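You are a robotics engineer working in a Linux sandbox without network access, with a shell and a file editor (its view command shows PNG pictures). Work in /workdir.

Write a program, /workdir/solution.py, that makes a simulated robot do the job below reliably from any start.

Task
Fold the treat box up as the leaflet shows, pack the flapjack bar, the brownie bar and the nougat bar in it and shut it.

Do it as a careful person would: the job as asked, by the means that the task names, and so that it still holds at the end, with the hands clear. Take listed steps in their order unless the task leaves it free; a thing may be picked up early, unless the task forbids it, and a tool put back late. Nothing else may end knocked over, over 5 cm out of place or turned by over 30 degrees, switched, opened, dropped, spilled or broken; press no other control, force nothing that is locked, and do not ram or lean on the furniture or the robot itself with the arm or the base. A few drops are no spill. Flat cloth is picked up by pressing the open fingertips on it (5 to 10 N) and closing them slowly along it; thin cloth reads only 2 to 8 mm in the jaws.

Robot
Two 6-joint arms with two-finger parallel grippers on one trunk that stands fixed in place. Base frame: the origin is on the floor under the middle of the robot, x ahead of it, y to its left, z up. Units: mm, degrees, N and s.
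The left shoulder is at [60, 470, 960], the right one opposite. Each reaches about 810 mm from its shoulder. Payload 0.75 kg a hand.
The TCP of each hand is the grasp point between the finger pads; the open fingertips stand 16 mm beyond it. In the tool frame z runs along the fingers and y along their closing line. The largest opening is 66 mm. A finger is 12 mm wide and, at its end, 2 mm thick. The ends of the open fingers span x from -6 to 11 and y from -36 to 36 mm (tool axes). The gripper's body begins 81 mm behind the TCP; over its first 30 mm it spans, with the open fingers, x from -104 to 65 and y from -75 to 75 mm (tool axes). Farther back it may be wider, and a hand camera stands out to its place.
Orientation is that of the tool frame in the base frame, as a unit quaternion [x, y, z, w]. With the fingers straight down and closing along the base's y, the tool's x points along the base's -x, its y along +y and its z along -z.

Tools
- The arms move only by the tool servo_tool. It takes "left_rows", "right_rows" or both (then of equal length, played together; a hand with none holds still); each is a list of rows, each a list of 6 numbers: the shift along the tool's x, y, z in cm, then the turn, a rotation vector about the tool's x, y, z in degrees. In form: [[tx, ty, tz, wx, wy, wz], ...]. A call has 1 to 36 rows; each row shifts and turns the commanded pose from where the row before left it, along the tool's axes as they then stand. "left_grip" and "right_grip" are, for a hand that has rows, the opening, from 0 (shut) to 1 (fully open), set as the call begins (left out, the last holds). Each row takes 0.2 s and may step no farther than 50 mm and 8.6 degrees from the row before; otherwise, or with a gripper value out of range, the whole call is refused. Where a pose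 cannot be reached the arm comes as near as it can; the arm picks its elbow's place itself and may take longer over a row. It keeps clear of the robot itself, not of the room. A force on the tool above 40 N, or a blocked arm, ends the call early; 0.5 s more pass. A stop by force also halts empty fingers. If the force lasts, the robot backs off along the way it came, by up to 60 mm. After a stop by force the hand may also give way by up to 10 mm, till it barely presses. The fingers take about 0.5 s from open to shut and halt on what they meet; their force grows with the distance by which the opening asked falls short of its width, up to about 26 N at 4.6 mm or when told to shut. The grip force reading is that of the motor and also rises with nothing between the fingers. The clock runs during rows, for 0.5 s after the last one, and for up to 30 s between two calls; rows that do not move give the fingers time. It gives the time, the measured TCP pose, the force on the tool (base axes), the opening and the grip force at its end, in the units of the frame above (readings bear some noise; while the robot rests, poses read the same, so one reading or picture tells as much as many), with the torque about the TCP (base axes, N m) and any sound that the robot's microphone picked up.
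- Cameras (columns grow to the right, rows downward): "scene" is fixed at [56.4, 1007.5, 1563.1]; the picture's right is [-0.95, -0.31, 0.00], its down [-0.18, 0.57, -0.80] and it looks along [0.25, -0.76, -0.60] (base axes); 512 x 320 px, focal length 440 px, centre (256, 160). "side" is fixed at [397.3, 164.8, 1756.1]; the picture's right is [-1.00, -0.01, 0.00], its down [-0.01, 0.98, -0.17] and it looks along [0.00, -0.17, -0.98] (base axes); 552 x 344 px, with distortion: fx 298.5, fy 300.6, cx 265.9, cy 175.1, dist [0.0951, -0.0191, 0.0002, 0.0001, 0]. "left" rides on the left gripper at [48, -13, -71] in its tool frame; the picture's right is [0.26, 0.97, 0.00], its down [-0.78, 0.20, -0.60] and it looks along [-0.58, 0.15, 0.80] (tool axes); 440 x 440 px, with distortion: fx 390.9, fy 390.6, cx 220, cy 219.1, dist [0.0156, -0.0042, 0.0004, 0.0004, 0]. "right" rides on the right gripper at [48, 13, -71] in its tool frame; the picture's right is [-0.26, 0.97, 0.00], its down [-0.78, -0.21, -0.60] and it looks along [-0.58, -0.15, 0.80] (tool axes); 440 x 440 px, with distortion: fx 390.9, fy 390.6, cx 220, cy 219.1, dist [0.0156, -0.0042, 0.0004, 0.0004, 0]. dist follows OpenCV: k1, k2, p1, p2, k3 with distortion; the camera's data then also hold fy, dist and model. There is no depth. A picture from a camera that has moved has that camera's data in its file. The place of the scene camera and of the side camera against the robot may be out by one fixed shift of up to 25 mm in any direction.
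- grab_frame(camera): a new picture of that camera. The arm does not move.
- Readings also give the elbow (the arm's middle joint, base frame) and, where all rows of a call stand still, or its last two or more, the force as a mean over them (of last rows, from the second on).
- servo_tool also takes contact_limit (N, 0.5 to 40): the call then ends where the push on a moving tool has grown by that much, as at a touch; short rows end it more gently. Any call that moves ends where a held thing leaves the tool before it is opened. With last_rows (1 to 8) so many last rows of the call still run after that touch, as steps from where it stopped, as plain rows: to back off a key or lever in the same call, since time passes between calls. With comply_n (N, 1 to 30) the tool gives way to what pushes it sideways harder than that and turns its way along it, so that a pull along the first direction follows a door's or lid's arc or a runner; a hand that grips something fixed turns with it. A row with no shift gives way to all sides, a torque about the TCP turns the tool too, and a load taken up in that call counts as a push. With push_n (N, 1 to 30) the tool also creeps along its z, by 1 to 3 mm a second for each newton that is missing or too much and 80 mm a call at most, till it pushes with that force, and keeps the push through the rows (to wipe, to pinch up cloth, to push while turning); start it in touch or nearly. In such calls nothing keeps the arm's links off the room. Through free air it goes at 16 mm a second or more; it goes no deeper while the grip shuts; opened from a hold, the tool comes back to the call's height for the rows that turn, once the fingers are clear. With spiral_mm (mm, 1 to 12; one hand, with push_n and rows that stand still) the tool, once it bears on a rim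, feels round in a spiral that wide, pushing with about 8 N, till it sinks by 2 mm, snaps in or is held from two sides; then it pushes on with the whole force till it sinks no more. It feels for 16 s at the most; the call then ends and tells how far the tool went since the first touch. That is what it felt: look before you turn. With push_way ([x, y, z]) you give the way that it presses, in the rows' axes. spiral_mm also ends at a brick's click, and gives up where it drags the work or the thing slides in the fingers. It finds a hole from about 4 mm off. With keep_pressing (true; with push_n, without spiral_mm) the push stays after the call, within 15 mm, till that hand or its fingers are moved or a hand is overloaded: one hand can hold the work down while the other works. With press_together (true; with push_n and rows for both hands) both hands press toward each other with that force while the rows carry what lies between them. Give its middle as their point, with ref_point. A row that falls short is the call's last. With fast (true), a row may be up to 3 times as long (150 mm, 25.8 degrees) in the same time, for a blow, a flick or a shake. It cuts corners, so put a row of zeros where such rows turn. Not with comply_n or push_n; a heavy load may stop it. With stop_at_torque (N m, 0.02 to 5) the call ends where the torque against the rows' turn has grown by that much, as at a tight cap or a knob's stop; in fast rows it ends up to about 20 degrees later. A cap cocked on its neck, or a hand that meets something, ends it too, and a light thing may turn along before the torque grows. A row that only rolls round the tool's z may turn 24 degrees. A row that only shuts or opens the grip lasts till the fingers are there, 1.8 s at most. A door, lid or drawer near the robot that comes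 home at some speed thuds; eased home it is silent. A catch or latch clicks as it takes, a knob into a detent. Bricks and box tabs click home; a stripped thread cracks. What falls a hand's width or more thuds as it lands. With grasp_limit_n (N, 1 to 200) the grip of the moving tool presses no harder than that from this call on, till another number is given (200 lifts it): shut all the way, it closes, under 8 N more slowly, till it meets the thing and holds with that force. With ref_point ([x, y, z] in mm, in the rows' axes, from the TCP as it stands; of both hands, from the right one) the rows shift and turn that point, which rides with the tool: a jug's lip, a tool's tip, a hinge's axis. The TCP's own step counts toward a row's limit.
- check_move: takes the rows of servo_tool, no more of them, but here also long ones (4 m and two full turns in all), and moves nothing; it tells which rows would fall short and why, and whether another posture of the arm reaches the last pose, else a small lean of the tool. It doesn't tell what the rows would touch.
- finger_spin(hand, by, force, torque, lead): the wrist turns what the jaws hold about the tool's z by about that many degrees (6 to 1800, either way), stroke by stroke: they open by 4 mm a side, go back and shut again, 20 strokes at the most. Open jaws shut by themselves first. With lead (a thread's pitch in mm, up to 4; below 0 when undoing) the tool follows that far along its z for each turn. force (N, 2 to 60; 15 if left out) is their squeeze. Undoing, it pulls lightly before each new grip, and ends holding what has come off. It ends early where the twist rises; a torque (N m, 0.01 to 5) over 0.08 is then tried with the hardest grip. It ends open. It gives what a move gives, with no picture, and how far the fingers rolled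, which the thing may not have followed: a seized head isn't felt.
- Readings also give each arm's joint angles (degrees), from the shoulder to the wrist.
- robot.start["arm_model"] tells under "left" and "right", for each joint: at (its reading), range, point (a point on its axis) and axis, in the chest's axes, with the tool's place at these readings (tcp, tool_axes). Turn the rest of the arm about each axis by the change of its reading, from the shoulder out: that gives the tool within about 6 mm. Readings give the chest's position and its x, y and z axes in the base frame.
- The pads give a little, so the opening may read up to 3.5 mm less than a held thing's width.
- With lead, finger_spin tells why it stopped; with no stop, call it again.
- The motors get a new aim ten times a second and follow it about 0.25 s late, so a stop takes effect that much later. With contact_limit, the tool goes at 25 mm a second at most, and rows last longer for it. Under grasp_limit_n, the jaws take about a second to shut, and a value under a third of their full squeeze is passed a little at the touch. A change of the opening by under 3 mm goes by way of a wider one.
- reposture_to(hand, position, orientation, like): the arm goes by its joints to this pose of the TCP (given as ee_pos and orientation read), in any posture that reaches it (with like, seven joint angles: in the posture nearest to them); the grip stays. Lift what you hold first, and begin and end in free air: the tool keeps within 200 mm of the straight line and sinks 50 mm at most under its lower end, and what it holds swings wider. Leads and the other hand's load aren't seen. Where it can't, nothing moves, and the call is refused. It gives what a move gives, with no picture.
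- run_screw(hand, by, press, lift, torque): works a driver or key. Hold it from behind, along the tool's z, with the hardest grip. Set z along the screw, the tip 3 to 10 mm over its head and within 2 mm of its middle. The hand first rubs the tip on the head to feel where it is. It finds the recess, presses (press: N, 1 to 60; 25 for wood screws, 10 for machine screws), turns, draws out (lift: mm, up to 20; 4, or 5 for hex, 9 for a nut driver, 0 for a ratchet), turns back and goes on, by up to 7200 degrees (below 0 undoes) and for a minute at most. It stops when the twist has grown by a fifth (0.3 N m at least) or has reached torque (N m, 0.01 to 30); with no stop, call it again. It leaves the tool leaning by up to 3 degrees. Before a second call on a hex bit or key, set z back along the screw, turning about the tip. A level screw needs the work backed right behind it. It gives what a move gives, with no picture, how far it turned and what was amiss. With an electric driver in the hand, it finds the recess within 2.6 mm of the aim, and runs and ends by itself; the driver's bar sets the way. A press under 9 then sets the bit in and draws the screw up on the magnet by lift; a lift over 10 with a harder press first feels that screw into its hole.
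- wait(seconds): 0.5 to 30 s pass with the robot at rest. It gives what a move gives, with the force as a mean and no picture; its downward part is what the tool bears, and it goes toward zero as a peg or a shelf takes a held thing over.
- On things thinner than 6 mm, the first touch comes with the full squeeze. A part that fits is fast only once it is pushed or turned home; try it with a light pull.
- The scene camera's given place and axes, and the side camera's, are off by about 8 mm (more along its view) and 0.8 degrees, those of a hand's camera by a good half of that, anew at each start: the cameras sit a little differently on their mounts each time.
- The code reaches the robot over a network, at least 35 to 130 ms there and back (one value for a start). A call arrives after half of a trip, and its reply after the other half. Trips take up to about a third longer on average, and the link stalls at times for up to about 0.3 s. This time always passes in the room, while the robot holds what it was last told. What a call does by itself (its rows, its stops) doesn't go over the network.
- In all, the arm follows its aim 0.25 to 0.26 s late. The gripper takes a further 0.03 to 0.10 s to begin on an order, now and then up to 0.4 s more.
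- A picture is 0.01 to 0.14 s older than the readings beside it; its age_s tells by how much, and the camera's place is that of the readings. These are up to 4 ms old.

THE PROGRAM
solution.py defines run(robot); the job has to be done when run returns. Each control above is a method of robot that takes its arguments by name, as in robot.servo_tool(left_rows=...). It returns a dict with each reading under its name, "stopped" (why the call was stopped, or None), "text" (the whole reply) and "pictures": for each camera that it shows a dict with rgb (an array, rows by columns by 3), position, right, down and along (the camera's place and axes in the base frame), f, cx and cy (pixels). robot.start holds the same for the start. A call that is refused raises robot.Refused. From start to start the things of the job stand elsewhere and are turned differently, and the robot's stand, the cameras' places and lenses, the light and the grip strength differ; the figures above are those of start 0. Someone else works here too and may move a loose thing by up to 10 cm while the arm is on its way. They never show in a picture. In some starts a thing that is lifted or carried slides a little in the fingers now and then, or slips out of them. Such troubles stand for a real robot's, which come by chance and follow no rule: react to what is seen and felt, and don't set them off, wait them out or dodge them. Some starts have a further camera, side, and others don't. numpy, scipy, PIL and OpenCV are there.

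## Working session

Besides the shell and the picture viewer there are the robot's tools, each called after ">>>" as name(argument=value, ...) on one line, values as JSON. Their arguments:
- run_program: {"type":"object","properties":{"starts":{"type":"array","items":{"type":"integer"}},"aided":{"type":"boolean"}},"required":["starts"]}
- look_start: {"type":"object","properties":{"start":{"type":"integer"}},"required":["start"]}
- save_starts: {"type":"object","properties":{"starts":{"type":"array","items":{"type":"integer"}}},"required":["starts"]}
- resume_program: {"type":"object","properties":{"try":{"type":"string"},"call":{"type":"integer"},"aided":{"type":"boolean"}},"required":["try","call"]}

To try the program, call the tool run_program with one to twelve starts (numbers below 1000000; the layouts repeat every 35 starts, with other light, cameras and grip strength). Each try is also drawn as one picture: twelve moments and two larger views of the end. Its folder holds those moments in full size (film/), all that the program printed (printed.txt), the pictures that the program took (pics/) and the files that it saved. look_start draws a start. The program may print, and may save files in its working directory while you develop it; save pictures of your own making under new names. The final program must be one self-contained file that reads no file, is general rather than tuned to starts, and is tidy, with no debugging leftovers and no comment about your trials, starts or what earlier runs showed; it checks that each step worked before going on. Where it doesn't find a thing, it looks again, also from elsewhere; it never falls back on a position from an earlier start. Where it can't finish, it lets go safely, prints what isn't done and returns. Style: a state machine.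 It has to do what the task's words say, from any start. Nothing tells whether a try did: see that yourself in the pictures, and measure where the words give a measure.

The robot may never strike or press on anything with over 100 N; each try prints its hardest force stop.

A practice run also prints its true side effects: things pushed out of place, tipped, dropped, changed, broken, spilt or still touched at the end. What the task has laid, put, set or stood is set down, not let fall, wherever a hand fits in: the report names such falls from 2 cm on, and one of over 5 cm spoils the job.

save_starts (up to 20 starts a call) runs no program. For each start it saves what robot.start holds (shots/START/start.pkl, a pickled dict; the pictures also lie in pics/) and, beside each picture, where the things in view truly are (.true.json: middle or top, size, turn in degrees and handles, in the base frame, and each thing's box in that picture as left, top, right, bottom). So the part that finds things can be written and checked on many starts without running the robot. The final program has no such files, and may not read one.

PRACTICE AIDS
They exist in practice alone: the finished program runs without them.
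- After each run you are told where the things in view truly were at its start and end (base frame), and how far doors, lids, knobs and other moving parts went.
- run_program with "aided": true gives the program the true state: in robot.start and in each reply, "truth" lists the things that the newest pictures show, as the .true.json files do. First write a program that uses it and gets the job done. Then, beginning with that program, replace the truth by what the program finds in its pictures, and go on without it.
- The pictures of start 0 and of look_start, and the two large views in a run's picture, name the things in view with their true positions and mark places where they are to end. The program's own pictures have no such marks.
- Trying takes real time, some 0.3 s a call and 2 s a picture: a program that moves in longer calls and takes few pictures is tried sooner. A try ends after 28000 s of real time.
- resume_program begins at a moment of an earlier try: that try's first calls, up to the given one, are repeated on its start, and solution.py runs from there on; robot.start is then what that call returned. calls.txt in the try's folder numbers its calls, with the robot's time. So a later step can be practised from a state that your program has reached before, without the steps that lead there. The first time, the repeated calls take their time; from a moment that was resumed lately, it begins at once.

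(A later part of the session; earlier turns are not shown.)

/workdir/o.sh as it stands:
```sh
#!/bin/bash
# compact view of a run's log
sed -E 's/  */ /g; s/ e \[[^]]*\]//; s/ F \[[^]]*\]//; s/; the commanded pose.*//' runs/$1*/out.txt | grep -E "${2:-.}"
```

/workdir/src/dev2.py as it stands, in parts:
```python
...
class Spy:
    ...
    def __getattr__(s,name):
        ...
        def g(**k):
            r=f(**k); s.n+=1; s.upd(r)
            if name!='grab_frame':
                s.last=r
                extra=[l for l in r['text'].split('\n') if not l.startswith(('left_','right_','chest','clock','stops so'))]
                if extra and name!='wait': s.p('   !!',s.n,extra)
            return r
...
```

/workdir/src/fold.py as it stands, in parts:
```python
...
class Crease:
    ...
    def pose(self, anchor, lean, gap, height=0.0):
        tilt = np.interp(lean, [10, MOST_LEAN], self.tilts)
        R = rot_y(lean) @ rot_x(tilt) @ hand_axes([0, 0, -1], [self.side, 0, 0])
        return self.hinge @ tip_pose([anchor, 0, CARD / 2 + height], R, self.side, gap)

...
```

```bash
cd /workdir; ./o.sh 023_start4; ./o.sh 023_start27 "==|released|!!|##|top|UNEX|drag" | sed 's/ g [0-9./]*//'
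```

```text
 !! 1 ["left joints allow a turn about the tool's z of: [170.0, -170.0]"]
 !! 2 ["right joints allow a turn about the tool's z of: [170.0, -170.0]"]
 !! 4 ["left joints allow a turn about the tool's z of: [310.0, -40.0]"]
 !! 5 ["left joints allow a turn about the tool's z of: [310.0, -40.0]"]
 !! 6 ["left joints allow a turn about the tool's z of: [310.0, -40.0]"]
 !! 7 ["left joints allow a turn about the tool's z of: [300.0, -40.0]"]
 !! 8 ["left joints allow a turn about the tool's z of: [300.0, -40.0]"]
8 dragged g 66.0/0 [386, 76] 4 R=0
== right side left -60 -1 (0, 0)
 !! 10 ["left joints allow a turn about the tool's z of: [300.0, -40.0]"]
 !! 11 ["left joints allow a turn about the tool's z of: [120.0, -220.0]"]
 !! 12 ["left joints allow a turn about the tool's z of: [120.0, -220.0]"]
 !! 13 ["left joints allow a turn about the tool's z of: [120.0, -220.0]"]
 !! 14 ["left joints allow a turn about the tool's z of: [120.0, -220.0]"]
 !! 15 ["left joints allow a turn about the tool's z of: [120.0, -220.0]"]
 !! 16 ["left joints allow a turn about the tool's z of: [120.0, -220.0]"]
 !! 17 ["left joints allow a turn about the tool's z of: [120.0, -220.0]"]
 !! 18 ["left joints allow a turn about the tool's z of: [120.0, -220.0]"]
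18 shut 61.5 lean -2.7 g 57.4/7 [387, 76] 3 R=0
 !! 19 ["left joints allow a turn about the tool's z of: [200.0, -140.0]"]
19 top 64 49 53.2 g 45.5/0 [385, 76] 4 R=15
 !! 21 ["left joints allow a turn about the tool's z of: [160.0, -180.0]"]
 !! 22 ["left joints allow a turn about the tool's z of: [130.0, -210.0]"]
 !! 23 ["left joints allow a turn about the tool's z of: [130.0, -210.0]"]
23 released g 65.7/0 [384, 76] 5 R=15
== right side left -60 -1 (0, 0)
 !! 25 ["left joints allow a turn about the tool's z of: [130.0, -210.0]"]
 !! 26 ["left joints allow a turn about the tool's z of: [120.0, -220.0]"]
 !! 27 ["left joints allow a turn about the tool's z of: [120.0, -220.0]"]
 !! 28 ["left joints allow a turn about the tool's z of: [120.0, -220.0]"]
 !! 29 ["left joints allow a turn about the tool's z of: [120.0, -220.0]"]
 !! 30 ["left joints allow a turn about the tool's z of: [120.0, -220.0]"]
 !! 31 ["left joints allow a turn about the tool's z of: [120.0, -220.0]"]
 !! 32 ["left joints allow a turn about the tool's z of: [120.0, -220.0]"]
32 shut 61.0 lean -0.6 g 61.1/5 [383, 76] 5 R=15
 !! 33 ["left joints allow a turn about the tool's z of: [210.0, -140.0]"]
33 top 79 50 49.2 g 47.5/4 [383, 76] 5 R=78
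 !! 35 ["left joints allow a turn about the tool's z of: [170.0, -170.0]"]
 !! 36 ["left joints allow a turn about the tool's z of: [140.0, -200.0]"]
 !! 37 ["left joints allow a turn about the tool's z of: [140.0, -200.0]"]
37 released g 65.7/0 [380, 77] 6 R=44
 !! 39 ["left joints allow a turn about the tool's z of: [140.0, -210.0]"]
 !! 40 ["left joints allow a turn about the tool's z of: [310.0, -40.0]"]
 !! 41 ["left joints allow a turn about the tool's z of: [310.0, -40.0]"]
 !! 42 ["left joints allow a turn about the tool's z of: [310.0, -40.0]"]
 !! 43 ["left joints allow a turn about the tool's z of: [300.0, -40.0]"]
 !! 44 ["left joints allow a turn about the tool's z of: [300.0, -40.0]"]
44 dragged g 65.7/0 [383, 77] 5 R=44
== right side left -60 -1 (0, 0)
 !! 46 ["left joints allow a turn about the tool's z of: [300.0, -40.0]"]
 !! 47 ["left joints allow a turn about the tool's z of: [120.0, -220.0]"]
 !! 48 ["left joints allow a turn about the tool's z of: [120.0, -220.0]"]
 !! 49 ["left joints allow a turn about the tool's z of: [120.0, -220.0]"]
 !! 50 ["left joints allow a turn about the tool's z of: [130.0, -220.0]"]
 !! 51 ["left joints allow a turn about the tool's z of: [150.0, -190.0]"]
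 !! 52 ["left joints allow a turn about the tool's z of: [190.0, -160.0]"]
 !! 53 ["left joints allow a turn about the tool's z of: [210.0, -130.0]"]
 !! 54 ["left joints allow a turn about the tool's z of: [210.0, -130.0]"]
 !! 55 ["left joints allow a turn about the tool's z of: [210.0, -130.0]"]
55 top 149 50 10.5 g 11.6/12 [385, 76] 5 R=142
 !! 57 ["left joints allow a turn about the tool's z of: [210.0, -130.0]"]
 !! 58 ["left joints allow a turn about the tool's z of: [210.0, -130.0]"]
 !! 59 ["left joints allow a turn about the tool's z of: [180.0, -160.0]"]
 !! 60 ["left joints allow a turn about the tool's z of: [150.0, -200.0]"]
 !! 61 ["left joints allow a turn about the tool's z of: [150.0, -200.0]"]
61 released g 57.4/0 [383, 76] 5 R=82
 !! 63 ["left joints allow a turn about the tool's z of: [140.0, -200.0]"]
 !! 64 ["left joints allow a turn about the tool's z of: [310.0, -40.0]"]
 !! 65 ["left joints allow a turn about the tool's z of: [310.0, -40.0]"]
 !! 66 ["left joints allow a turn about the tool's z of: [310.0, -40.0]"]
 !! 67 ["left joints allow a turn about the tool's z of: [300.0, -40.0]"]
 !! 68 ["left joints allow a turn about the tool's z of: [300.0, -40.0]"]
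68 dragged g 66.0/0 [383, 77] 5 R=82
 !! 71 ["left joints allow a turn about the tool's z of: [300.0, -40.0]"]
 !! 72 ["left joints allow a turn about the tool's z of: [310.0, -40.0]"]
 !! 73 ["left joints allow a turn about the tool's z of: [310.0, -40.0]"]
 !! 74 ["left joints allow a turn about the tool's z of: [310.0, -40.0]"]
 !! 75 ["left joints allow a turn about the tool's z of: [300.0, -40.0]"]
 !! 76 ["left joints allow a turn about the tool's z of: [300.0, -40.0]"]
76 dragged g 66.0/0 [384, 77] 5 
== right lid wing left 0 -1 (-10, -10)
 !! 78 ["left joints allow a turn about the tool's z of: [300.0, -40.0]"]
 !! 79 ["left joints allow a turn about the tool's z of: [110.0, -230.0]"]
 !! 80 ["left joints allow a turn about the tool's z of: [110.0, -230.0]"]
 !! 81 ["left joints allow a turn about the tool's z of: [110.0, -230.0]"]
 !! 82 ["left joints allow a turn about the tool's z of: [110.0, -230.0]"]
 !! 83 ["left joints allow a turn about the tool's z of: [110.0, -230.0]"]
83 shut 61.6 lean -2.5 g 56.1/8 [385, 77] 5 RW=0
 !! 84 ["left joints allow a turn about the tool's z of: [220.0, -120.0]"]
84 top 76 48 48.0 g 39.6/0 [384, 77] 5 RW=10
 !! 86 ["left joints allow a turn about the tool's z of: [190.0, -160.0]"]
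 !! 87 ["left joints allow a turn about the tool's z of: [150.0, -200.0]"]
 !! 88 ["left joints allow a turn about the tool's z of: [140.0, -200.0]"]
88 released g 65.7/0 [382, 77] 6 RW=10
 !! 90 ["left joints allow a turn about the tool's z of: [140.0, -200.0]"]
 !! 91 ["left joints allow a turn about the tool's z of: [310.0, -40.0]"]
 !! 92 ["left joints allow a turn about the tool's z of: [310.0, -40.0]"]
 !! 93 ["left joints allow a turn about the tool's z of: [310.0, -40.0]"]
 !! 94 ["left joints allow a turn about the tool's z of: [300.0, -40.0]"]
 !! 95 ["left joints allow a turn about the tool's z of: [300.0, -40.0]"]
95 dragged g 65.7/0 [383, 77] 6 
== right lid wing left 0 -1 (-10, -10)
 !! 97 ["left joints allow a turn about the tool's z of: [300.0, -40.0]"]
 !! 98 ["left joints allow a turn about the tool's z of: [120.0, -230.0]"]
 !! 99 ["left joints allow a turn about the tool's z of: [120.0, -230.0]"]
 !! 100 ["left joints allow a turn about the tool's z of: [120.0, -230.0]"]
 !! 101 ["left joints allow a turn about the tool's z of: [120.0, -230.0]"]
 !! 102 ["left joints allow a turn about the tool's z of: [120.0, -230.0]"]
 !! 103 ["left joints allow a turn about the tool's z of: [120.0, -230.0]"]
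 !! 104 ["left joints allow a turn about the tool's z of: [120.0, -230.0]"]
104 shut 61.4 lean -0.1 g 61.7/5 [383, 77] 6 RW=10
 !! 105 ["left joints allow a turn about the tool's z of: [220.0, -120.0]"]
105 top 82 48 46.1 g 45.2/7 [383, 77] 6 RW=82
 !! 107 ["left joints allow a turn about the tool's z of: [190.0, -160.0]"]
 !! 108 ["left joints allow a turn about the tool's z of: [150.0, -190.0]"]
 !! 109 ["left joints allow a turn about the tool's z of: [150.0, -200.0]"]
109 released g 65.7/0 [382, 76] 6 RW=46
 !! 111 ["left joints allow a turn about the tool's z of: [140.0, -200.0]"]
 !! 112 ["left joints allow a turn about the tool's z of: [310.0, -30.0]"]
 !! 113 ["left joints allow a turn about the tool's z of: [310.0, -40.0]"]
 !! 114 ["left joints allow a turn about the tool's z of: [310.0, -40.0]"]
 !! 115 ["left joints allow a turn about the tool's z of: [300.0, -40.0]"]
 !! 116 ["left joints allow a turn about the tool's z of: [300.0, -40.0]"]
116 dragged g 65.7/0 [382, 76] 6 
== right lid wing left 0 -1 (-10, -10)
 !! 118 ["left joints allow a turn about the tool's z of: [300.0, -40.0]"]
 !! 119 ["left joints allow a turn about the tool's z of: [120.0, -220.0]"]
 !! 120 ["left joints allow a turn about the tool's z of: [120.0, -220.0]"]
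 !! 121 ["left joints allow a turn about the tool's z of: [120.0, -220.0]"]
 !! 122 ["left joints allow a turn about the tool's z of: [120.0, -220.0]"]
 !! 123 ["left joints allow a turn about the tool's z of: [120.0, -220.0]"]
 !! 124 ["left joints allow a turn about the tool's z of: [120.0, -220.0]"]
 !! 125 ["left joints allow a turn about the tool's z of: [130.0, -210.0]"]
 !! 126 ["left joints allow a turn about the tool's z of: [170.0, -180.0]"]
 !! 127 ["left joints allow a turn about the tool's z of: [200.0, -150.0]"]
 !! 128 ["left joints allow a turn about the tool's z of: [210.0, -130.0]"]
 !! 129 ["left joints allow a turn about the tool's z of: [220.0, -130.0]"]
 !! 130 ["left joints allow a turn about the tool's z of: [220.0, -120.0]"]
130 top 159 43 10.2 g 10.2/0 [382, 76] 6 RW=154
 !! 132 ["left joints allow a turn about the tool's z of: [220.0, -130.0]"]
 !! 133 ["left joints allow a turn about the tool's z of: [210.0, -130.0]"]
 !! 134 ["left joints allow a turn about the tool's z of: [190.0, -150.0]"]
 !! 135 ["left joints allow a turn about the tool's z of: [160.0, -180.0]"]
 !! 136 ["left joints allow a turn about the tool's z of: [160.0, -190.0]"]
136 released g 58.1/0 [377, 74] 7 RW=89
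 !! 138 ["left joints allow a turn about the tool's z of: [150.0, -190.0]"]
 !! 139 ["left joints allow a turn about the tool's z of: [310.0, -30.0]"]
 !! 140 ["left joints allow a turn about the tool's z of: [310.0, -30.0]"]
 !! 141 ["left joints allow a turn about the tool's z of: [310.0, -30.0]"]
 !! 142 ["left joints allow a turn about the tool's z of: [310.0, -30.0]"]
 !! 143 ["left joints allow a turn about the tool's z of: [300.0, -40.0]"]
 !! 144 ["left joints allow a turn about the tool's z of: [300.0, -40.0]"]
144 dragged g 66.0/0 [381, 74] 7 
 !! 147 ["left joints allow a turn about the tool's z of: [300.0, -40.0]"]
 !! 148 ["left joints allow a turn about the tool's z of: [310.0, -30.0]"]
 !! 149 ["left joints allow a turn about the tool's z of: [310.0, -40.0]"]
 !! 150 ["left joints allow a turn about the tool's z of: [310.0, -40.0]"]
 !! 151 ["left joints allow a turn about the tool's z of: [300.0, -40.0]"]
 !! 152 ["left joints allow a turn about the tool's z of: [300.0, -40.0]"]
152 dragged g 66.0/0 [381, 75] 7 L=0
== left side left 0 1 (0, -10)
 !! 154 ["left joints allow a turn about the tool's z of: [300.0, -40.0]"]
 !! 155 ["left joints allow a turn about the tool's z of: [150.0, -190.0]"]
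 !! 156 ["left joints allow a turn about the tool's z of: [150.0, -190.0]"]
 !! 157 ["left joints allow a turn about the tool's z of: [150.0, -190.0]"]
 !! 158 ["left joints allow a turn about the tool's z of: [150.0, -190.0]"]
 !! 159 ["left joints allow a turn about the tool's z of: [40.0, -190.0]"]
 !! 160 ["left joints allow a turn about the tool's z of: [40.0, -190.0]"]
 !! 161 ["left joints allow a turn about the tool's z of: [40.0, -190.0]"]
161 shut 61.5 lean -2.9 g 61.1/10 [381, 75] 7 L=0
 !! 162 ["left joints allow a turn about the tool's z of: [120.0, -230.0]"]
162 top 64 49 53.2 g 45.5/5 [382, 74] 7 L=54
 !! 164 ["left joints allow a turn about the tool's z of: [120.0, -220.0]"]
 !! 165 ["left joints allow a turn about the tool's z of: [130.0, -210.0]"]
 !! 166 ["left joints allow a turn about the tool's z of: [130.0, -210.0]"]
166 released g 65.0/0 [390, 74] 5 L=28
 !! 168 ["left joints allow a turn about the tool's z of: [130.0, -210.0]"]
 !! 169 ["left joints allow a turn about the tool's z of: [310.0, -40.0]"]
 !! 170 ["left joints allow a turn about the tool's z of: [310.0, -40.0]"]
 !! 171 ["left joints allow a turn about the tool's z of: [310.0, -40.0]"]
 !! 172 ["left joints allow a turn about the tool's z of: [300.0, -40.0]"]
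 !! 173 ["left joints allow a turn about the tool's z of: [300.0, -40.0]"]
173 dragged g 65.0/0 [385, 79] 5 L=28
== left side left 60 1 (0, 0)
 !! 175 ["left joints allow a turn about the tool's z of: [300.0, -40.0]"]
 !! 176 ["left joints allow a turn about the tool's z of: [140.0, -200.0]"]
 !! 177 ["left joints allow a turn about the tool's z of: [140.0, -200.0]"]
 !! 178 ["left joints allow a turn about the tool's z of: [40.0, -200.0]"]
 !! 179 ["left joints allow a turn about the tool's z of: [140.0, -200.0]"]
179 shut 60.3 lean -0.2 g 59.4/8 [385, 79] 5 L=28
 !! 180 ["left joints allow a turn about the tool's z of: [110.0, -230.0]"]
180 top 96 48 42.0 g 31.4/0 [386, 79] 5 L=109
 !! 182 ["left joints allow a turn about the tool's z of: [120.0, -230.0]"]
 !! 183 ["left joints allow a turn about the tool's z of: [120.0, -220.0]"]
 !! 184 ["left joints allow a turn about the tool's z of: [130.0, -210.0]"]
 !! 185 ["left joints allow a turn about the tool's z of: [140.0, -210.0]"]
185 released g 66.0/0 [387, 78] 4 L=55
== left side left 60 1 (0, 0)
 !! 187 ["left joints allow a turn about the tool's z of: [140.0, -210.0]"]
 !! 188 ["left joints allow a turn about the tool's z of: [140.0, -210.0]"]
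 !! 189 ["left joints allow a turn about the tool's z of: [140.0, -210.0]"]
 !! 190 ["left joints allow a turn about the tool's z of: [140.0, -210.0]"]
 !! 191 ["left joints allow a turn about the tool's z of: [140.0, -210.0]"]
 !! 192 ["left joints allow a turn about the tool's z of: [140.0, -210.0]"]
 !! 193 ["left joints allow a turn about the tool's z of: [140.0, -210.0]"]
 !! 194 ["left joints allow a turn about the tool's z of: [120.0, -220.0]"]
 !! 195 ["left joints allow a turn about the tool's z of: [110.0, -230.0]"]
 !! 196 ["left joints allow a turn about the tool's z of: [110.0, -230.0]"]
 !! 197 ["left joints allow a turn about the tool's z of: [110.0, -230.0]"]
 !! 198 ["left joints allow a turn about the tool's z of: [110.0, -230.0]"]
198 top 149 50 13.6 g 14.9/11 [386, 78] 4 L=143
 !! 200 ["left joints allow a turn about the tool's z of: [110.0, -230.0]"]
 !! 201 ["left joints allow a turn about the tool's z of: [110.0, -230.0]"]
 !! 202 ["left joints allow a turn about the tool's z of: [120.0, -230.0]"]
 !! 203 ["left joints allow a turn about the tool's z of: [120.0, -220.0]"]
 !! 204 ["left joints allow a turn about the tool's z of: [120.0, -220.0]"]
204 released g 65.0/0 [395, 75] 3 L=84
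== left lid wing left 0 1 (0, 0)
 !! 207 ["left joints allow a turn about the tool's z of: [120.0, -220.0]"]
207 UNEXPECTED up [ 0.5 -1.7 -3. -1.9 5.2 1. ] [-47.4 27.9 87.8 -14.2 78.2 47.6] g 65.0/0 [395, 75] 3 LW=0
< truncated lines 222-715 >
...s z of: [120.0, -220.0]"]
 !! 245 ["left joints allow a turn about the tool's z of: [120.0, -220.0]"]
 !! 246 ["left joints allow a turn about the tool's z of: [120.0, -220.0]"]
 !! 247 ["left joints allow a turn about the tool's z of: [120.0, -220.0]"]
 !! 248 ["left joints allow a turn about the tool's z of: [120.0, -220.0]"]
 !! 249 ["left joints allow a turn about the tool's z of: [120.0, -220.0]"]
 !! 250 ["left joints allow a turn about the tool's z of: [120.0, -220.0]", 'stopped in row 3 (left hand): the force on the tool passed its limit at 40 N (the readings are from after the stop)
250 top 76 48 47.8 [417, 62] 1 LW=0
 !! 251 ["left joints allow a turn about the tool's z of: [100.0, -250.0]"]
 !! 252 ["left joints allow a turn about the tool's z of: [100.0, -240.0]"]
 !! 253 ["left joints allow a turn about the tool's z of: [100.0, -240.0]"]
253 released [421, 61] 1 LW=0
== left lid wing left 0 1 (0, 0)
 !! 255 ["left joints allow a turn about the tool's z of: [100.0, -240.0]"]
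 !! 256 ["left joints allow a turn about the tool's z of: [120.0, -220.0]"]
 !! 257 ["left joints allow a turn about the tool's z of: [120.0, -220.0]"]
 !! 258 ["left joints allow a turn about the tool's z of: [120.0, -220.0]"]
 !! 259 ["left joints allow a turn about the tool's z of: [120.0, -220.0]"]
 !! 260 ["left joints allow a turn about the tool's z of: [120.0, -220.0]"]
 !! 261 ["left joints allow a turn about the tool's z of: [120.0, -220.0]"]
 !! 262 ["left joints allow a turn about the tool's z of: [120.0, -220.0]", 'stopped in row 1 (left hand): the force on the tool passed its limit at 43 N (the readings are from after the stop)
262 top 76 48 47.8 [421, 61] 1 LW=0
 !! 263 ["left joints allow a turn about the tool's z of: [100.0, -250.0]"]
 !! 264 ["left joints allow a turn about the tool's z of: [100.0, -240.0]"]
 !! 265 ["left joints allow a turn about the tool's z of: [100.0, -240.0]"]
265 released [426, 59] 0 LW=0
 !! 267 ["left joints allow a turn about the tool's z of: [100.0, -240.0]"]
 !! 268 ["left joints allow a turn about the tool's z of: [300.0, -40.0]"]
 !! 269 ["left joints allow a turn about the tool's z of: [300.0, -40.0]"]
 !! 270 ["left joints allow a turn about the tool's z of: [300.0, -40.0]"]
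 !! 271 ["left joints allow a turn about the tool's z of: [300.0, -40.0]"]
 !! 272 ["left joints allow a turn about the tool's z of: [300.0, -40.0]"]
272 dragged [411, 63] 0 
== left lid wing left 0 1 (0, 0)
 !! 274 ["left joints allow a turn about the tool's z of: [300.0, -40.0]"]
 !! 275 ["left joints allow a turn about the tool's z of: [120.0, -220.0]"]
 !! 276 ["left joints allow a turn about the tool's z of: [120.0, -220.0]"]
 !! 277 ["left joints allow a turn about the tool's z of: [120.0, -220.0]"]
 !! 278 ["left joints allow a turn about the tool's z of: [120.0, -220.0]"]
 !! 279 ["left joints allow a turn about the tool's z of: [120.0, -220.0]"]
 !! 280 ["left joints allow a turn about the tool's z of: [120.0, -220.0]", 'stopped in row 4 (left hand): the force on the tool passed its limit at 40 N (the readings are from after the stop)
280 top 76 48 47.8 [411, 63] 0 LW=0
 !! 281 ["left joints allow a turn about the tool's z of: [100.0, -250.0]"]
 !! 282 ["left joints allow a turn about the tool's z of: [100.0, -240.0]"]
 !! 283 ["left joints allow a turn about the tool's z of: [100.0, -240.0]"]
283 released [416, 61] 0 LW=0
== left lid wing left 0 1 (0, 0)
 !! 285 ["left joints allow a turn about the tool's z of: [100.0, -240.0]"]
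 !! 286 ["left joints allow a turn about the tool's z of: [120.0, -220.0]"]
 !! 287 ["left joints allow a turn about the tool's z of: [120.0, -230.0]"]
 !! 288 ["left joints allow a turn about the tool's z of: [120.0, -230.0]"]
 !! 289 ["left joints allow a turn about the tool's z of: [120.0, -220.0]"]
 !! 290 ["left joints allow a turn about the tool's z of: [120.0, -220.0]"]
 !! 291 ["left joints allow a turn about the tool's z of: [120.0, -220.0]"]
 !! 292 ["left joints allow a turn about the tool's z of: [120.0, -220.0]"]
 !! 293 ["left joints allow a turn about the tool's z of: [120.0, -220.0]", 'stopped in row 3 (left hand): the force on the tool passed its limit at 40 N (the readings are from after the stop)
293 top 76 48 47.8 [416, 61] 0 LW=0
 !! 294 ["left joints allow a turn about the tool's z of: [100.0, -250.0]"]
 !! 295 ["left joints allow a turn about the tool's z of: [100.0, -240.0]"]
 !! 296 ["left joints allow a turn about the tool's z of: [100.0, -240.0]"]
296 released [421, 60] 0 LW=0
== lid flap left 0 -1 (0, 0)
 !! 298 ["left joints allow a turn about the tool's z of: [100.0, -240.0]"]
 !! 299 ["left joints allow a turn about the tool's z of: [180.0, -160.0]"]
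 !! 300 ["left joints allow a turn about the tool's z of: [180.0, -160.0]"]
 !! 301 ["left joints allow a turn about the tool's z of: [180.0, -160.0]"]
 !! 302 ["left joints allow a turn about the tool's z of: [180.0, -160.0]"]
 !! 303 ["left joints allow a turn about the tool's z of: [180.0, -160.0]"]
 !! 304 ["left joints allow a turn about the tool's z of: [180.0, -160.0]"]
 !! 305 ["left joints allow a turn about the tool's z of: [180.0, -160.0]"]
 !! 306 ["left joints allow a turn about the tool's z of: [180.0, -160.0]"]
 !! 307 ["left joints allow a turn about the tool's z of: [230.0, -120.0]"]
307 top 76 48 47.8 [421, 52] 0 flap=0
 !! 309 ["left joints allow a turn about the tool's z of: [220.0, -120.0]"]
 !! 310 ["left joints allow a turn about the tool's z of: [210.0, -130.0]"]
 !! 311 ["left joints allow a turn about the tool's z of: [210.0, -130.0]"]
311 released [421, 51] -1 flap=0
 !! 313 ["left joints allow a turn about the tool's z of: [210.0, -140.0]"]
313 UNEXPECTED up [ 0.2 -3. -0.9 0.7 1. -0.3] [-29. 21.6 99.3 24.1 69.7 -35.5] [421, 51] -1 flap=0
 !! 314 ["left joints allow a turn about the tool's z of: [300.0, -40.0]"]
 !! 315 ["left joints allow a turn about the tool's z of: [300.0, -40.0]"]
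 !! 316 ["left joints allow a turn about the tool's z of: [300.0, -40.0]"]
 !! 317 ["left joints allow a turn about the tool's z of: [300.0, -40.0]"]
 !! 318 ["left joints allow a turn about the tool's z of: [300.0, -40.0]"]
318 dragged [412, 62] 0 
== lid flap left 0 -1 (0, 0)
 !! 320 ["left joints allow a turn about the tool's z of: [300.0, -40.0]"]
 !! 321 ["left joints allow a turn about the tool's z of: [180.0, -160.0]"]
 !! 322 ["left joints allow a turn about the tool's z of: [180.0, -160.0]"]
 !! 323 ["left joints allow a turn about the tool's z of: [180.0, -160.0]"]
 !! 324 ["left joints allow a turn about the tool's z of: [180.0, -160.0]"]
 !! 325 ["left joints allow a turn about the tool's z of: [180.0, -160.0]"]
 !! 326 ["left joints allow a turn about the tool's z of: [180.0, -160.0]"]
 !! 327 ["left joints allow a turn about the tool's z of: [180.0, -160.0]"]
 !! 328 ["left joints allow a turn about the tool's z of: [180.0, -160.0]"]
 !! 329 ["left joints allow a turn about the tool's z of: [230.0, -120.0]"]
329 top 76 48 47.8 [413, 63] 0 flap=1
 !! 331 ["left joints allow a turn about the tool's z of: [230.0, -120.0]", 'stopped in row 2 (left hand): the force on the tool passed its limit at 47 N (the readings are from after the stop)
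 !! 332 ["left joints allow a turn about the tool's z of: [210.0, -130.0]"]
 !! 333 ["left joints allow a turn about the tool's z of: [210.0, -130.0]"]
333 released [412, 61] 0 flap=1
== lid flap left 0 -1 (0, 0)
 !! 335 ["left joints allow a turn about the tool's z of: [210.0, -140.0]"]
 !! 336 ["left joints allow a turn about the tool's z of: [180.0, -160.0]"]
 !! 337 ["left joints allow a turn about the tool's z of: [180.0, -160.0]"]
 !! 338 ["left joints allow a turn about the tool's z of: [180.0, -160.0]"]
 !! 339 ["left joints allow a turn about the tool's z of: [180.0, -160.0]"]
 !! 340 ["left joints allow a turn about the tool's z of: [180.0, -160.0]"]
 !! 341 ["left joints allow a turn about the tool's z of: [180.0, -160.0]"]
 !! 342 ["left joints allow a turn about the tool's z of: [180.0, -160.0]"]
 !! 343 ["left joints allow a turn about the tool's z of: [180.0, -160.0]"]
 !! 344 ["left joints allow a turn about the tool's z of: [230.0, -120.0]"]
344 top 77 48 47.6 [413, 63] 0 flap=2
 !! 346 ["left joints allow a turn about the tool's z of: [230.0, -120.0]", 'stopped in row 2 (left hand): the force on the tool passed its limit at 47 N (the readings are from after the stop)
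 !! 347 ["left joints allow a turn about the tool's z of: [210.0, -130.0]"]
 !! 348 ["left joints allow a turn about the tool's z of: [210.0, -130.0]"]
348 released [413, 60] 0 flap=1
== lid flap left 0 -1 (0, 0)
 !! 350 ["left joints allow a turn about the tool's z of: [210.0, -130.0]"]
 !! 351 ["left joints allow a turn about the tool's z of: [180.0, -160.0]"]
 !! 352 ["left joints allow a turn about the tool's z of: [180.0, -160.0]"]
 !! 353 ["left joints allow a turn about the tool's z of: [180.0, -160.0]"]
 !! 354 ["left joints allow a turn about the tool's z of: [180.0, -160.0]"]
 !! 355 ["left joints allow a turn about the tool's z of: [180.0, -160.0]"]
 !! 356 ["left joints allow a turn about the tool's z of: [180.0, -160.0]"]
 !! 357 ["left joints allow a turn about the tool's z of: [180.0, -160.0]", 'stopped in row 1 (left hand): the force on the tool passed its limit at 41 N (the readings are from after the stop)
357 top 77 48 47.5 [413, 60] 0 flap=1
 !! 358 ["left joints allow a turn about the tool's z of: [220.0, -120.0]"]
 !! 359 ["left joints allow a turn about the tool's z of: [210.0, -130.0]"]
 !! 360 ["left joints allow a turn about the tool's z of: [210.0, -130.0]"]
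360 released [414, 56] 0 flap=1
== lid flap left 0 -1 (0, 0)
 !! 362 ["left joints allow a turn about the tool's z of: [210.0, -130.0]"]
 !! 363 ["left joints allow a turn about the tool's z of: [180.0, -160.0]"]
 !! 364 ["left joints allow a turn about the tool's z of: [180.0, -160.0]"]
 !! 365 ["left joints allow a turn about the tool's z of: [180.0, -160.0]"]
 !! 366 ["left joints allow a turn about the tool's z of: [180.0, -160.0]"]
 !! 367 ["left joints allow a turn about the tool's z of: [180.0, -160.0]"]
 !! 368 ["left joints allow a turn about the tool's z of: [180.0, -160.0]"]
 !! 369 ["left joints allow a turn about the tool's z of: [180.0, -160.0]"]
 !! 370 ["left joints allow a turn about the tool's z of: [180.0, -160.0]"]
 !! 371 ["left joints allow a turn about the tool's z of: [230.0, -120.0]"]
371 top 77 48 47.5 [415, 58] 0 flap=1
 !! 373 ["left joints allow a turn about the tool's z of: [230.0, -120.0]", 'stopped in row 2 (left hand): the force on the tool passed its limit at 45 N (the readings are from after the stop)
 !! 374 ["left joints allow a turn about the tool's z of: [210.0, -130.0]"]
 !! 375 ["left joints allow a turn about the tool's z of: [210.0, -130.0]"]
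375 released [414, 56] 0 flap=1
 !! 376 ["left joints allow a turn about the tool's z of: [210.0, -130.0]"]
 !! 377 ["left joints allow a turn about the tool's z of: [170.0, -170.0]"]
## checkpoint 377
 !! 379 ["right joints allow a turn about the tool's z of: [40.0, -300.0]"]
 !! 380 ["right joints allow a turn about the tool's z of: [40.0, -300.0]"]
 !! 381 ["right joints allow a turn about the tool's z of: [40.0, -300.0]"]
 !! 382 ["left joints allow a turn about the tool's z of: [300.0, -40.0]"]
 !! 383 ["left joints allow a turn about the tool's z of: [300.0, -40.0]"]
 !! 384 ["left joints allow a turn about the tool's z of: [300.0, -40.0]"]
 !! 386 ["left joints allow a turn about the tool's z of: [300.0, -50.0]"]
 !! 387 ["left joints allow a turn about the tool's z of: [300.0, -40.0]"]
 !! 388 ["right joints allow a turn about the tool's z of: [40.0, -300.0]"]
388 ear released [413, 52] 0 L=72 R=82 LF=-5 RF=-7 LB=82
 !! 389 ["left joints allow a turn about the tool's z of: [170.0, -170.0]"]
 !! 390 ["right joints allow a turn about the tool's z of: [40.0, -300.0]"]
 !! 391 ["right joints allow a turn about the tool's z of: [170.0, -170.0]"]
 !! 393 ["right joints allow a turn about the tool's z of: [30.0, -310.0]"]
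 !! 394 ["right joints allow a turn about the tool's z of: [30.0, -310.0]"]
 !! 395 ["right joints allow a turn about the tool's z of: [30.0, -310.0]"]
 !! 396 ["left joints allow a turn about the tool's z of: [300.0, -40.0]"]
 !! 397 ["left joints allow a turn about the tool's z of: [300.0, -40.0]"]
 !! 398 ["left joints allow a turn about the tool's z of: [310.0, -30.0]"]
 !! 400 ["left joints allow a turn about the tool's z of: [310.0, -40.0]"]
 !! 401 ["left joints allow a turn about the tool's z of: [310.0, -40.0]"]
 !! 402 ["right joints allow a turn about the tool's z of: [30.0, -310.0]"]
402 ear released [410, 51] 1 L=72 R=83 LF=-5 RF=-7 LB=82 RB=5 RW=89
 !! 403 ["left joints allow a turn about the tool's z of: [170.0, -170.0]"]
 !! 404 ["right joints allow a turn about the tool's z of: [30.0, -310.0]"]
 !! 405 ["right joints allow a turn about the tool's z of: [170.0, -170.0]"]
 !! 407 ["left joints allow a turn about the tool's z of: [300.0, -40.0]"]
 !! 408 ["left joints allow a turn about the tool's z of: [300.0, -50.0]"]
 !! 409 ["left joints allow a turn about the tool's z of: [300.0, -40.0]"]
 !! 410 ["right joints allow a turn about the tool's z of: [40.0, -310.0]"]
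 !! 411 ["right joints allow a turn about the tool's z of: [40.0, -310.0]"]
 !! 412 ["right joints allow a turn about the tool's z of: [40.0, -310.0]"]
 !! 414 ["right joints allow a turn about the tool's z of: [40.0, -300.0]"]
 !! 415 ["right joints allow a turn about the tool's z of: [40.0, -300.0]"]
 !! 416 ["left joints allow a turn about the tool's z of: [300.0, -40.0]"]
416 ear released [409, 53] 1 L=70 R=83 LF=79 RF=-7 LB=82 RB=5
 !! 417 ["left joints allow a turn about the tool's z of: [300.0, -40.0]"]
 !! 418 ["left joints allow a turn about the tool's z of: [170.0, -170.0]"]
 !! 419 ["right joints allow a turn about the tool's z of: [170.0, -170.0]"]
 !! 421 ["left joints allow a turn about the tool's z of: [300.0, -40.0]"]
 !! 422 ["left joints allow a turn about the tool's z of: [300.0, -40.0]"]
 !! 423 ["left joints allow a turn about the tool's z of: [300.0, -40.0]"]
 !! 424 ["right joints allow a turn about the tool's z of: [40.0, -300.0]"]
 !! 425 ["right joints allow a turn about the tool's z of: [40.0, -300.0]"]
 !! 426 ["right joints allow a turn about the tool's z of: [40.0, -310.0]"]
 !! 428 ["right joints allow a turn about the tool's z of: [40.0, -300.0]"]
 !! 429 ["right joints allow a turn about the tool's z of: [40.0, -300.0]"]
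 !! 430 ["left joints allow a turn about the tool's z of: [300.0, -40.0]"]
430 ear released [408, 54] 1 L=70 R=75 LF=79 RF=80 LB=82 RB=5
 !! 431 ["left joints allow a turn about the tool's z of: [300.0, -40.0]"]
 !! 432 ["left joints allow a turn about the tool's z of: [170.0, -170.0]"]
 !! 433 ["right joints allow a turn about the tool's z of: [170.0, -170.0]"]
## checkpoint 433
```

```bash
cd /workdir; sed -i "s/('left_','right_','chest'/('left_','right_','left joints allow','right joints allow','chest'/" src/dev2.py; for r in runs/023*; do sed -i -E "s/\"(left|right) joints allow[^\"]*\",? ?//; /!! [0-9]+ \[\]/d" $r/out.txt; done; cat > o.sh <<'EOF'
#!/bin/bash
# compact view of a run's log: o.sh RUN PATTERN [LINES] [keep e/F]
if [ -z "$4" ]; then X='s/ e \[[^]]*\]//; s/ F \[[^]]*\]//;'; fi
sed -E "s/  */ /g; $X s/; the commanded pose.*//; s/ \(the readings are.*//; s/the force on the tool passed its limit at/force/" runs/$1*/out.txt | grep -E "${2:-.}" | cut -c1-170 | head -${3:-50}
EOF
./o.sh 023_start4 "" 200 1 | awk '$1>=204 && $1<=232 || $2>=204 && $2<=232' | head -12;  ./o.sh 023_start4 "ear|UNEXP" 40 | tail -14; ./o.sh 023_start27 "shut|ear held" 40 1 | tail -14
```

```text
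204 released e [-2.6 -7.4 32.5] g 65.0/0 F [ 0 0 -4] [395, 75] 3 L=84
207 UNEXPECTED up [ 0.5 -1.7 -3. -1.9 5.2 1. ] [-47.4 27.9 87.8 -14.2 78.2 47.6] e [-1.1 -5.7 29.8] g 65.0/0 F [ 0 0 -4] [395, 75] 3 LW=0
215 shut 61.5 lean -2.5 e [-6.7 2.6 -0.3] g 61.4/6 F [-11 6 36] [394, 75] 3 LW=0
216 top 76 48 47.9 e [-2.7 2. -4.5] g 36.3/0 F [-11 4 28] [394, 75] 3 LW=1
 !! 218 ['stopped in row 2 (left hand): force 46 N
220 released e [ 3.9 -1.8 3.1] g 66.0/0 F [-1 0 -4] [399, 72] 2 LW=1
227 dragged e [-0.1 -0.3 -1.4] g 66.0/0 F [ 0 0 -4] [387, 81] 1 
207 UNEXPECTED up [ 0.5 -1.7 -3. -1.9 5.2 1. ] [-47.4 27.9 87.8 -14.2 78.2 47.6] g 65.0/0 [395, 75] 3 LW=0
371 ear held g 0.0/23 [400, 66] 0 tilt1 L=113 R=82 LF=-10 RF=-7 LB=18 F=2 B=-6 lid=5
374 ear released g 0.0/23 [399, 66] 0 L=84 R=82 LF=-10 RF=-7 LB=5
385 ear held g 0.0/23 [399, 66] 0 L=84 R=96 LF=-10 RF=-7 RB=19 RW=89
388 ear released g 0.0/24 [397, 65] 0 L=84 R=84 LF=-10 RF=-7 RB=5 RW=89
400 ear released g 0.0/0 [424, 85] 3 L=84 R=84 LF=2 RF=-7 LB=4 RB=5
401 UNEXPECTED up [ 2.4 -3.2 -1.8 0.2 0.5 0.7] [ -42.7 29. 82.8 -6. 58.3 -127.4] g 66.0/0 [424, 85] 3 L=84 R=84 LF=2 RF=-7 LB=4 RB=5
411 ear held g 0.0/25 [424, 86] 3 L=84 R=112 LF=2 RF=2 LB=4 RB=3
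414 ear released g 0.0/25 [423, 87] 3 L=84 R=84 LF=2 LB=4 RB=4
237 shut 61.5 lean -2.5 e [0. 0. 0.] g 65.5/2 F [ 0 -1 3] [412, 63] 1 LW=0
250 shut 61.5 lean -2.6 e [0. 0. 0.] g 58.7/0 F [ 0 -2 2] [417, 62] 1 LW=0
262 shut 61.5 lean -2.9 e [0. 0. 0.] g 65.9/0 F [0 1 3] [421, 61] 1 LW=0
280 shut 61.5 lean -2.4 e [0. 0. 0.] g 65.9/0 F [ 1 -2 3] [411, 63] 0 LW=0
293 shut 61.5 lean -2.6 e [0. 0. 0.] g 59.0/0 F [ 2 -1 2] [416, 61] 0 LW=0
306 shut 61.5 lean -2.8 e [-1.2 3.4 1.8] g 41.9/0 F [ 1 0 -2] [421, 52] 0 flap=0
328 shut 61.5 lean -2.6 e [0.8 6.5 0.4] g 59.9/7 F [-9 7 32] [413, 63] 0 flap=0
343 shut 61.5 lean -2.6 e [-0.2 6.9 0.1] g 60.7/6 F [-10 7 36] [413, 63] 0 flap=1
357 shut 61.4 lean -2.9 e [0. 0. 0.] g 65.9/0 F [ 2 -2 4] [413, 60] 0 flap=1
370 shut 61.4 lean -2.6 e [-1. 6.3 0.4] g 61.0/6 F [-5 6 34] [415, 58] 0 flap=1
385 ear held e [ 3.7 0.1 -0.7] g 0.0/23 F [-3 6 2] [414, 55] 0 L=77 R=82 LF=-5 RF=-7 LB=142
399 ear held e [25.8 32.2 2.3] g 0.0/22 F [-2 13 5] [413, 52] 0 L=72 R=96 LF=-5 RF=-7 LB=82 RB=20 RW=89
413 ear held e [ 3.9 -1.7 0.6] g 0.0/21 F [-4 -7 1] [410, 51] 1 L=71 R=83 LF=136 RF=-7 LB=82 RB=5
427 ear held e [ 1.4 -2.6 0.7] g 0.0/22 F [-8 -9 1] [409, 52] 1 L=70 R=75 LF=79 RF=138 LB=82 RB=5
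```

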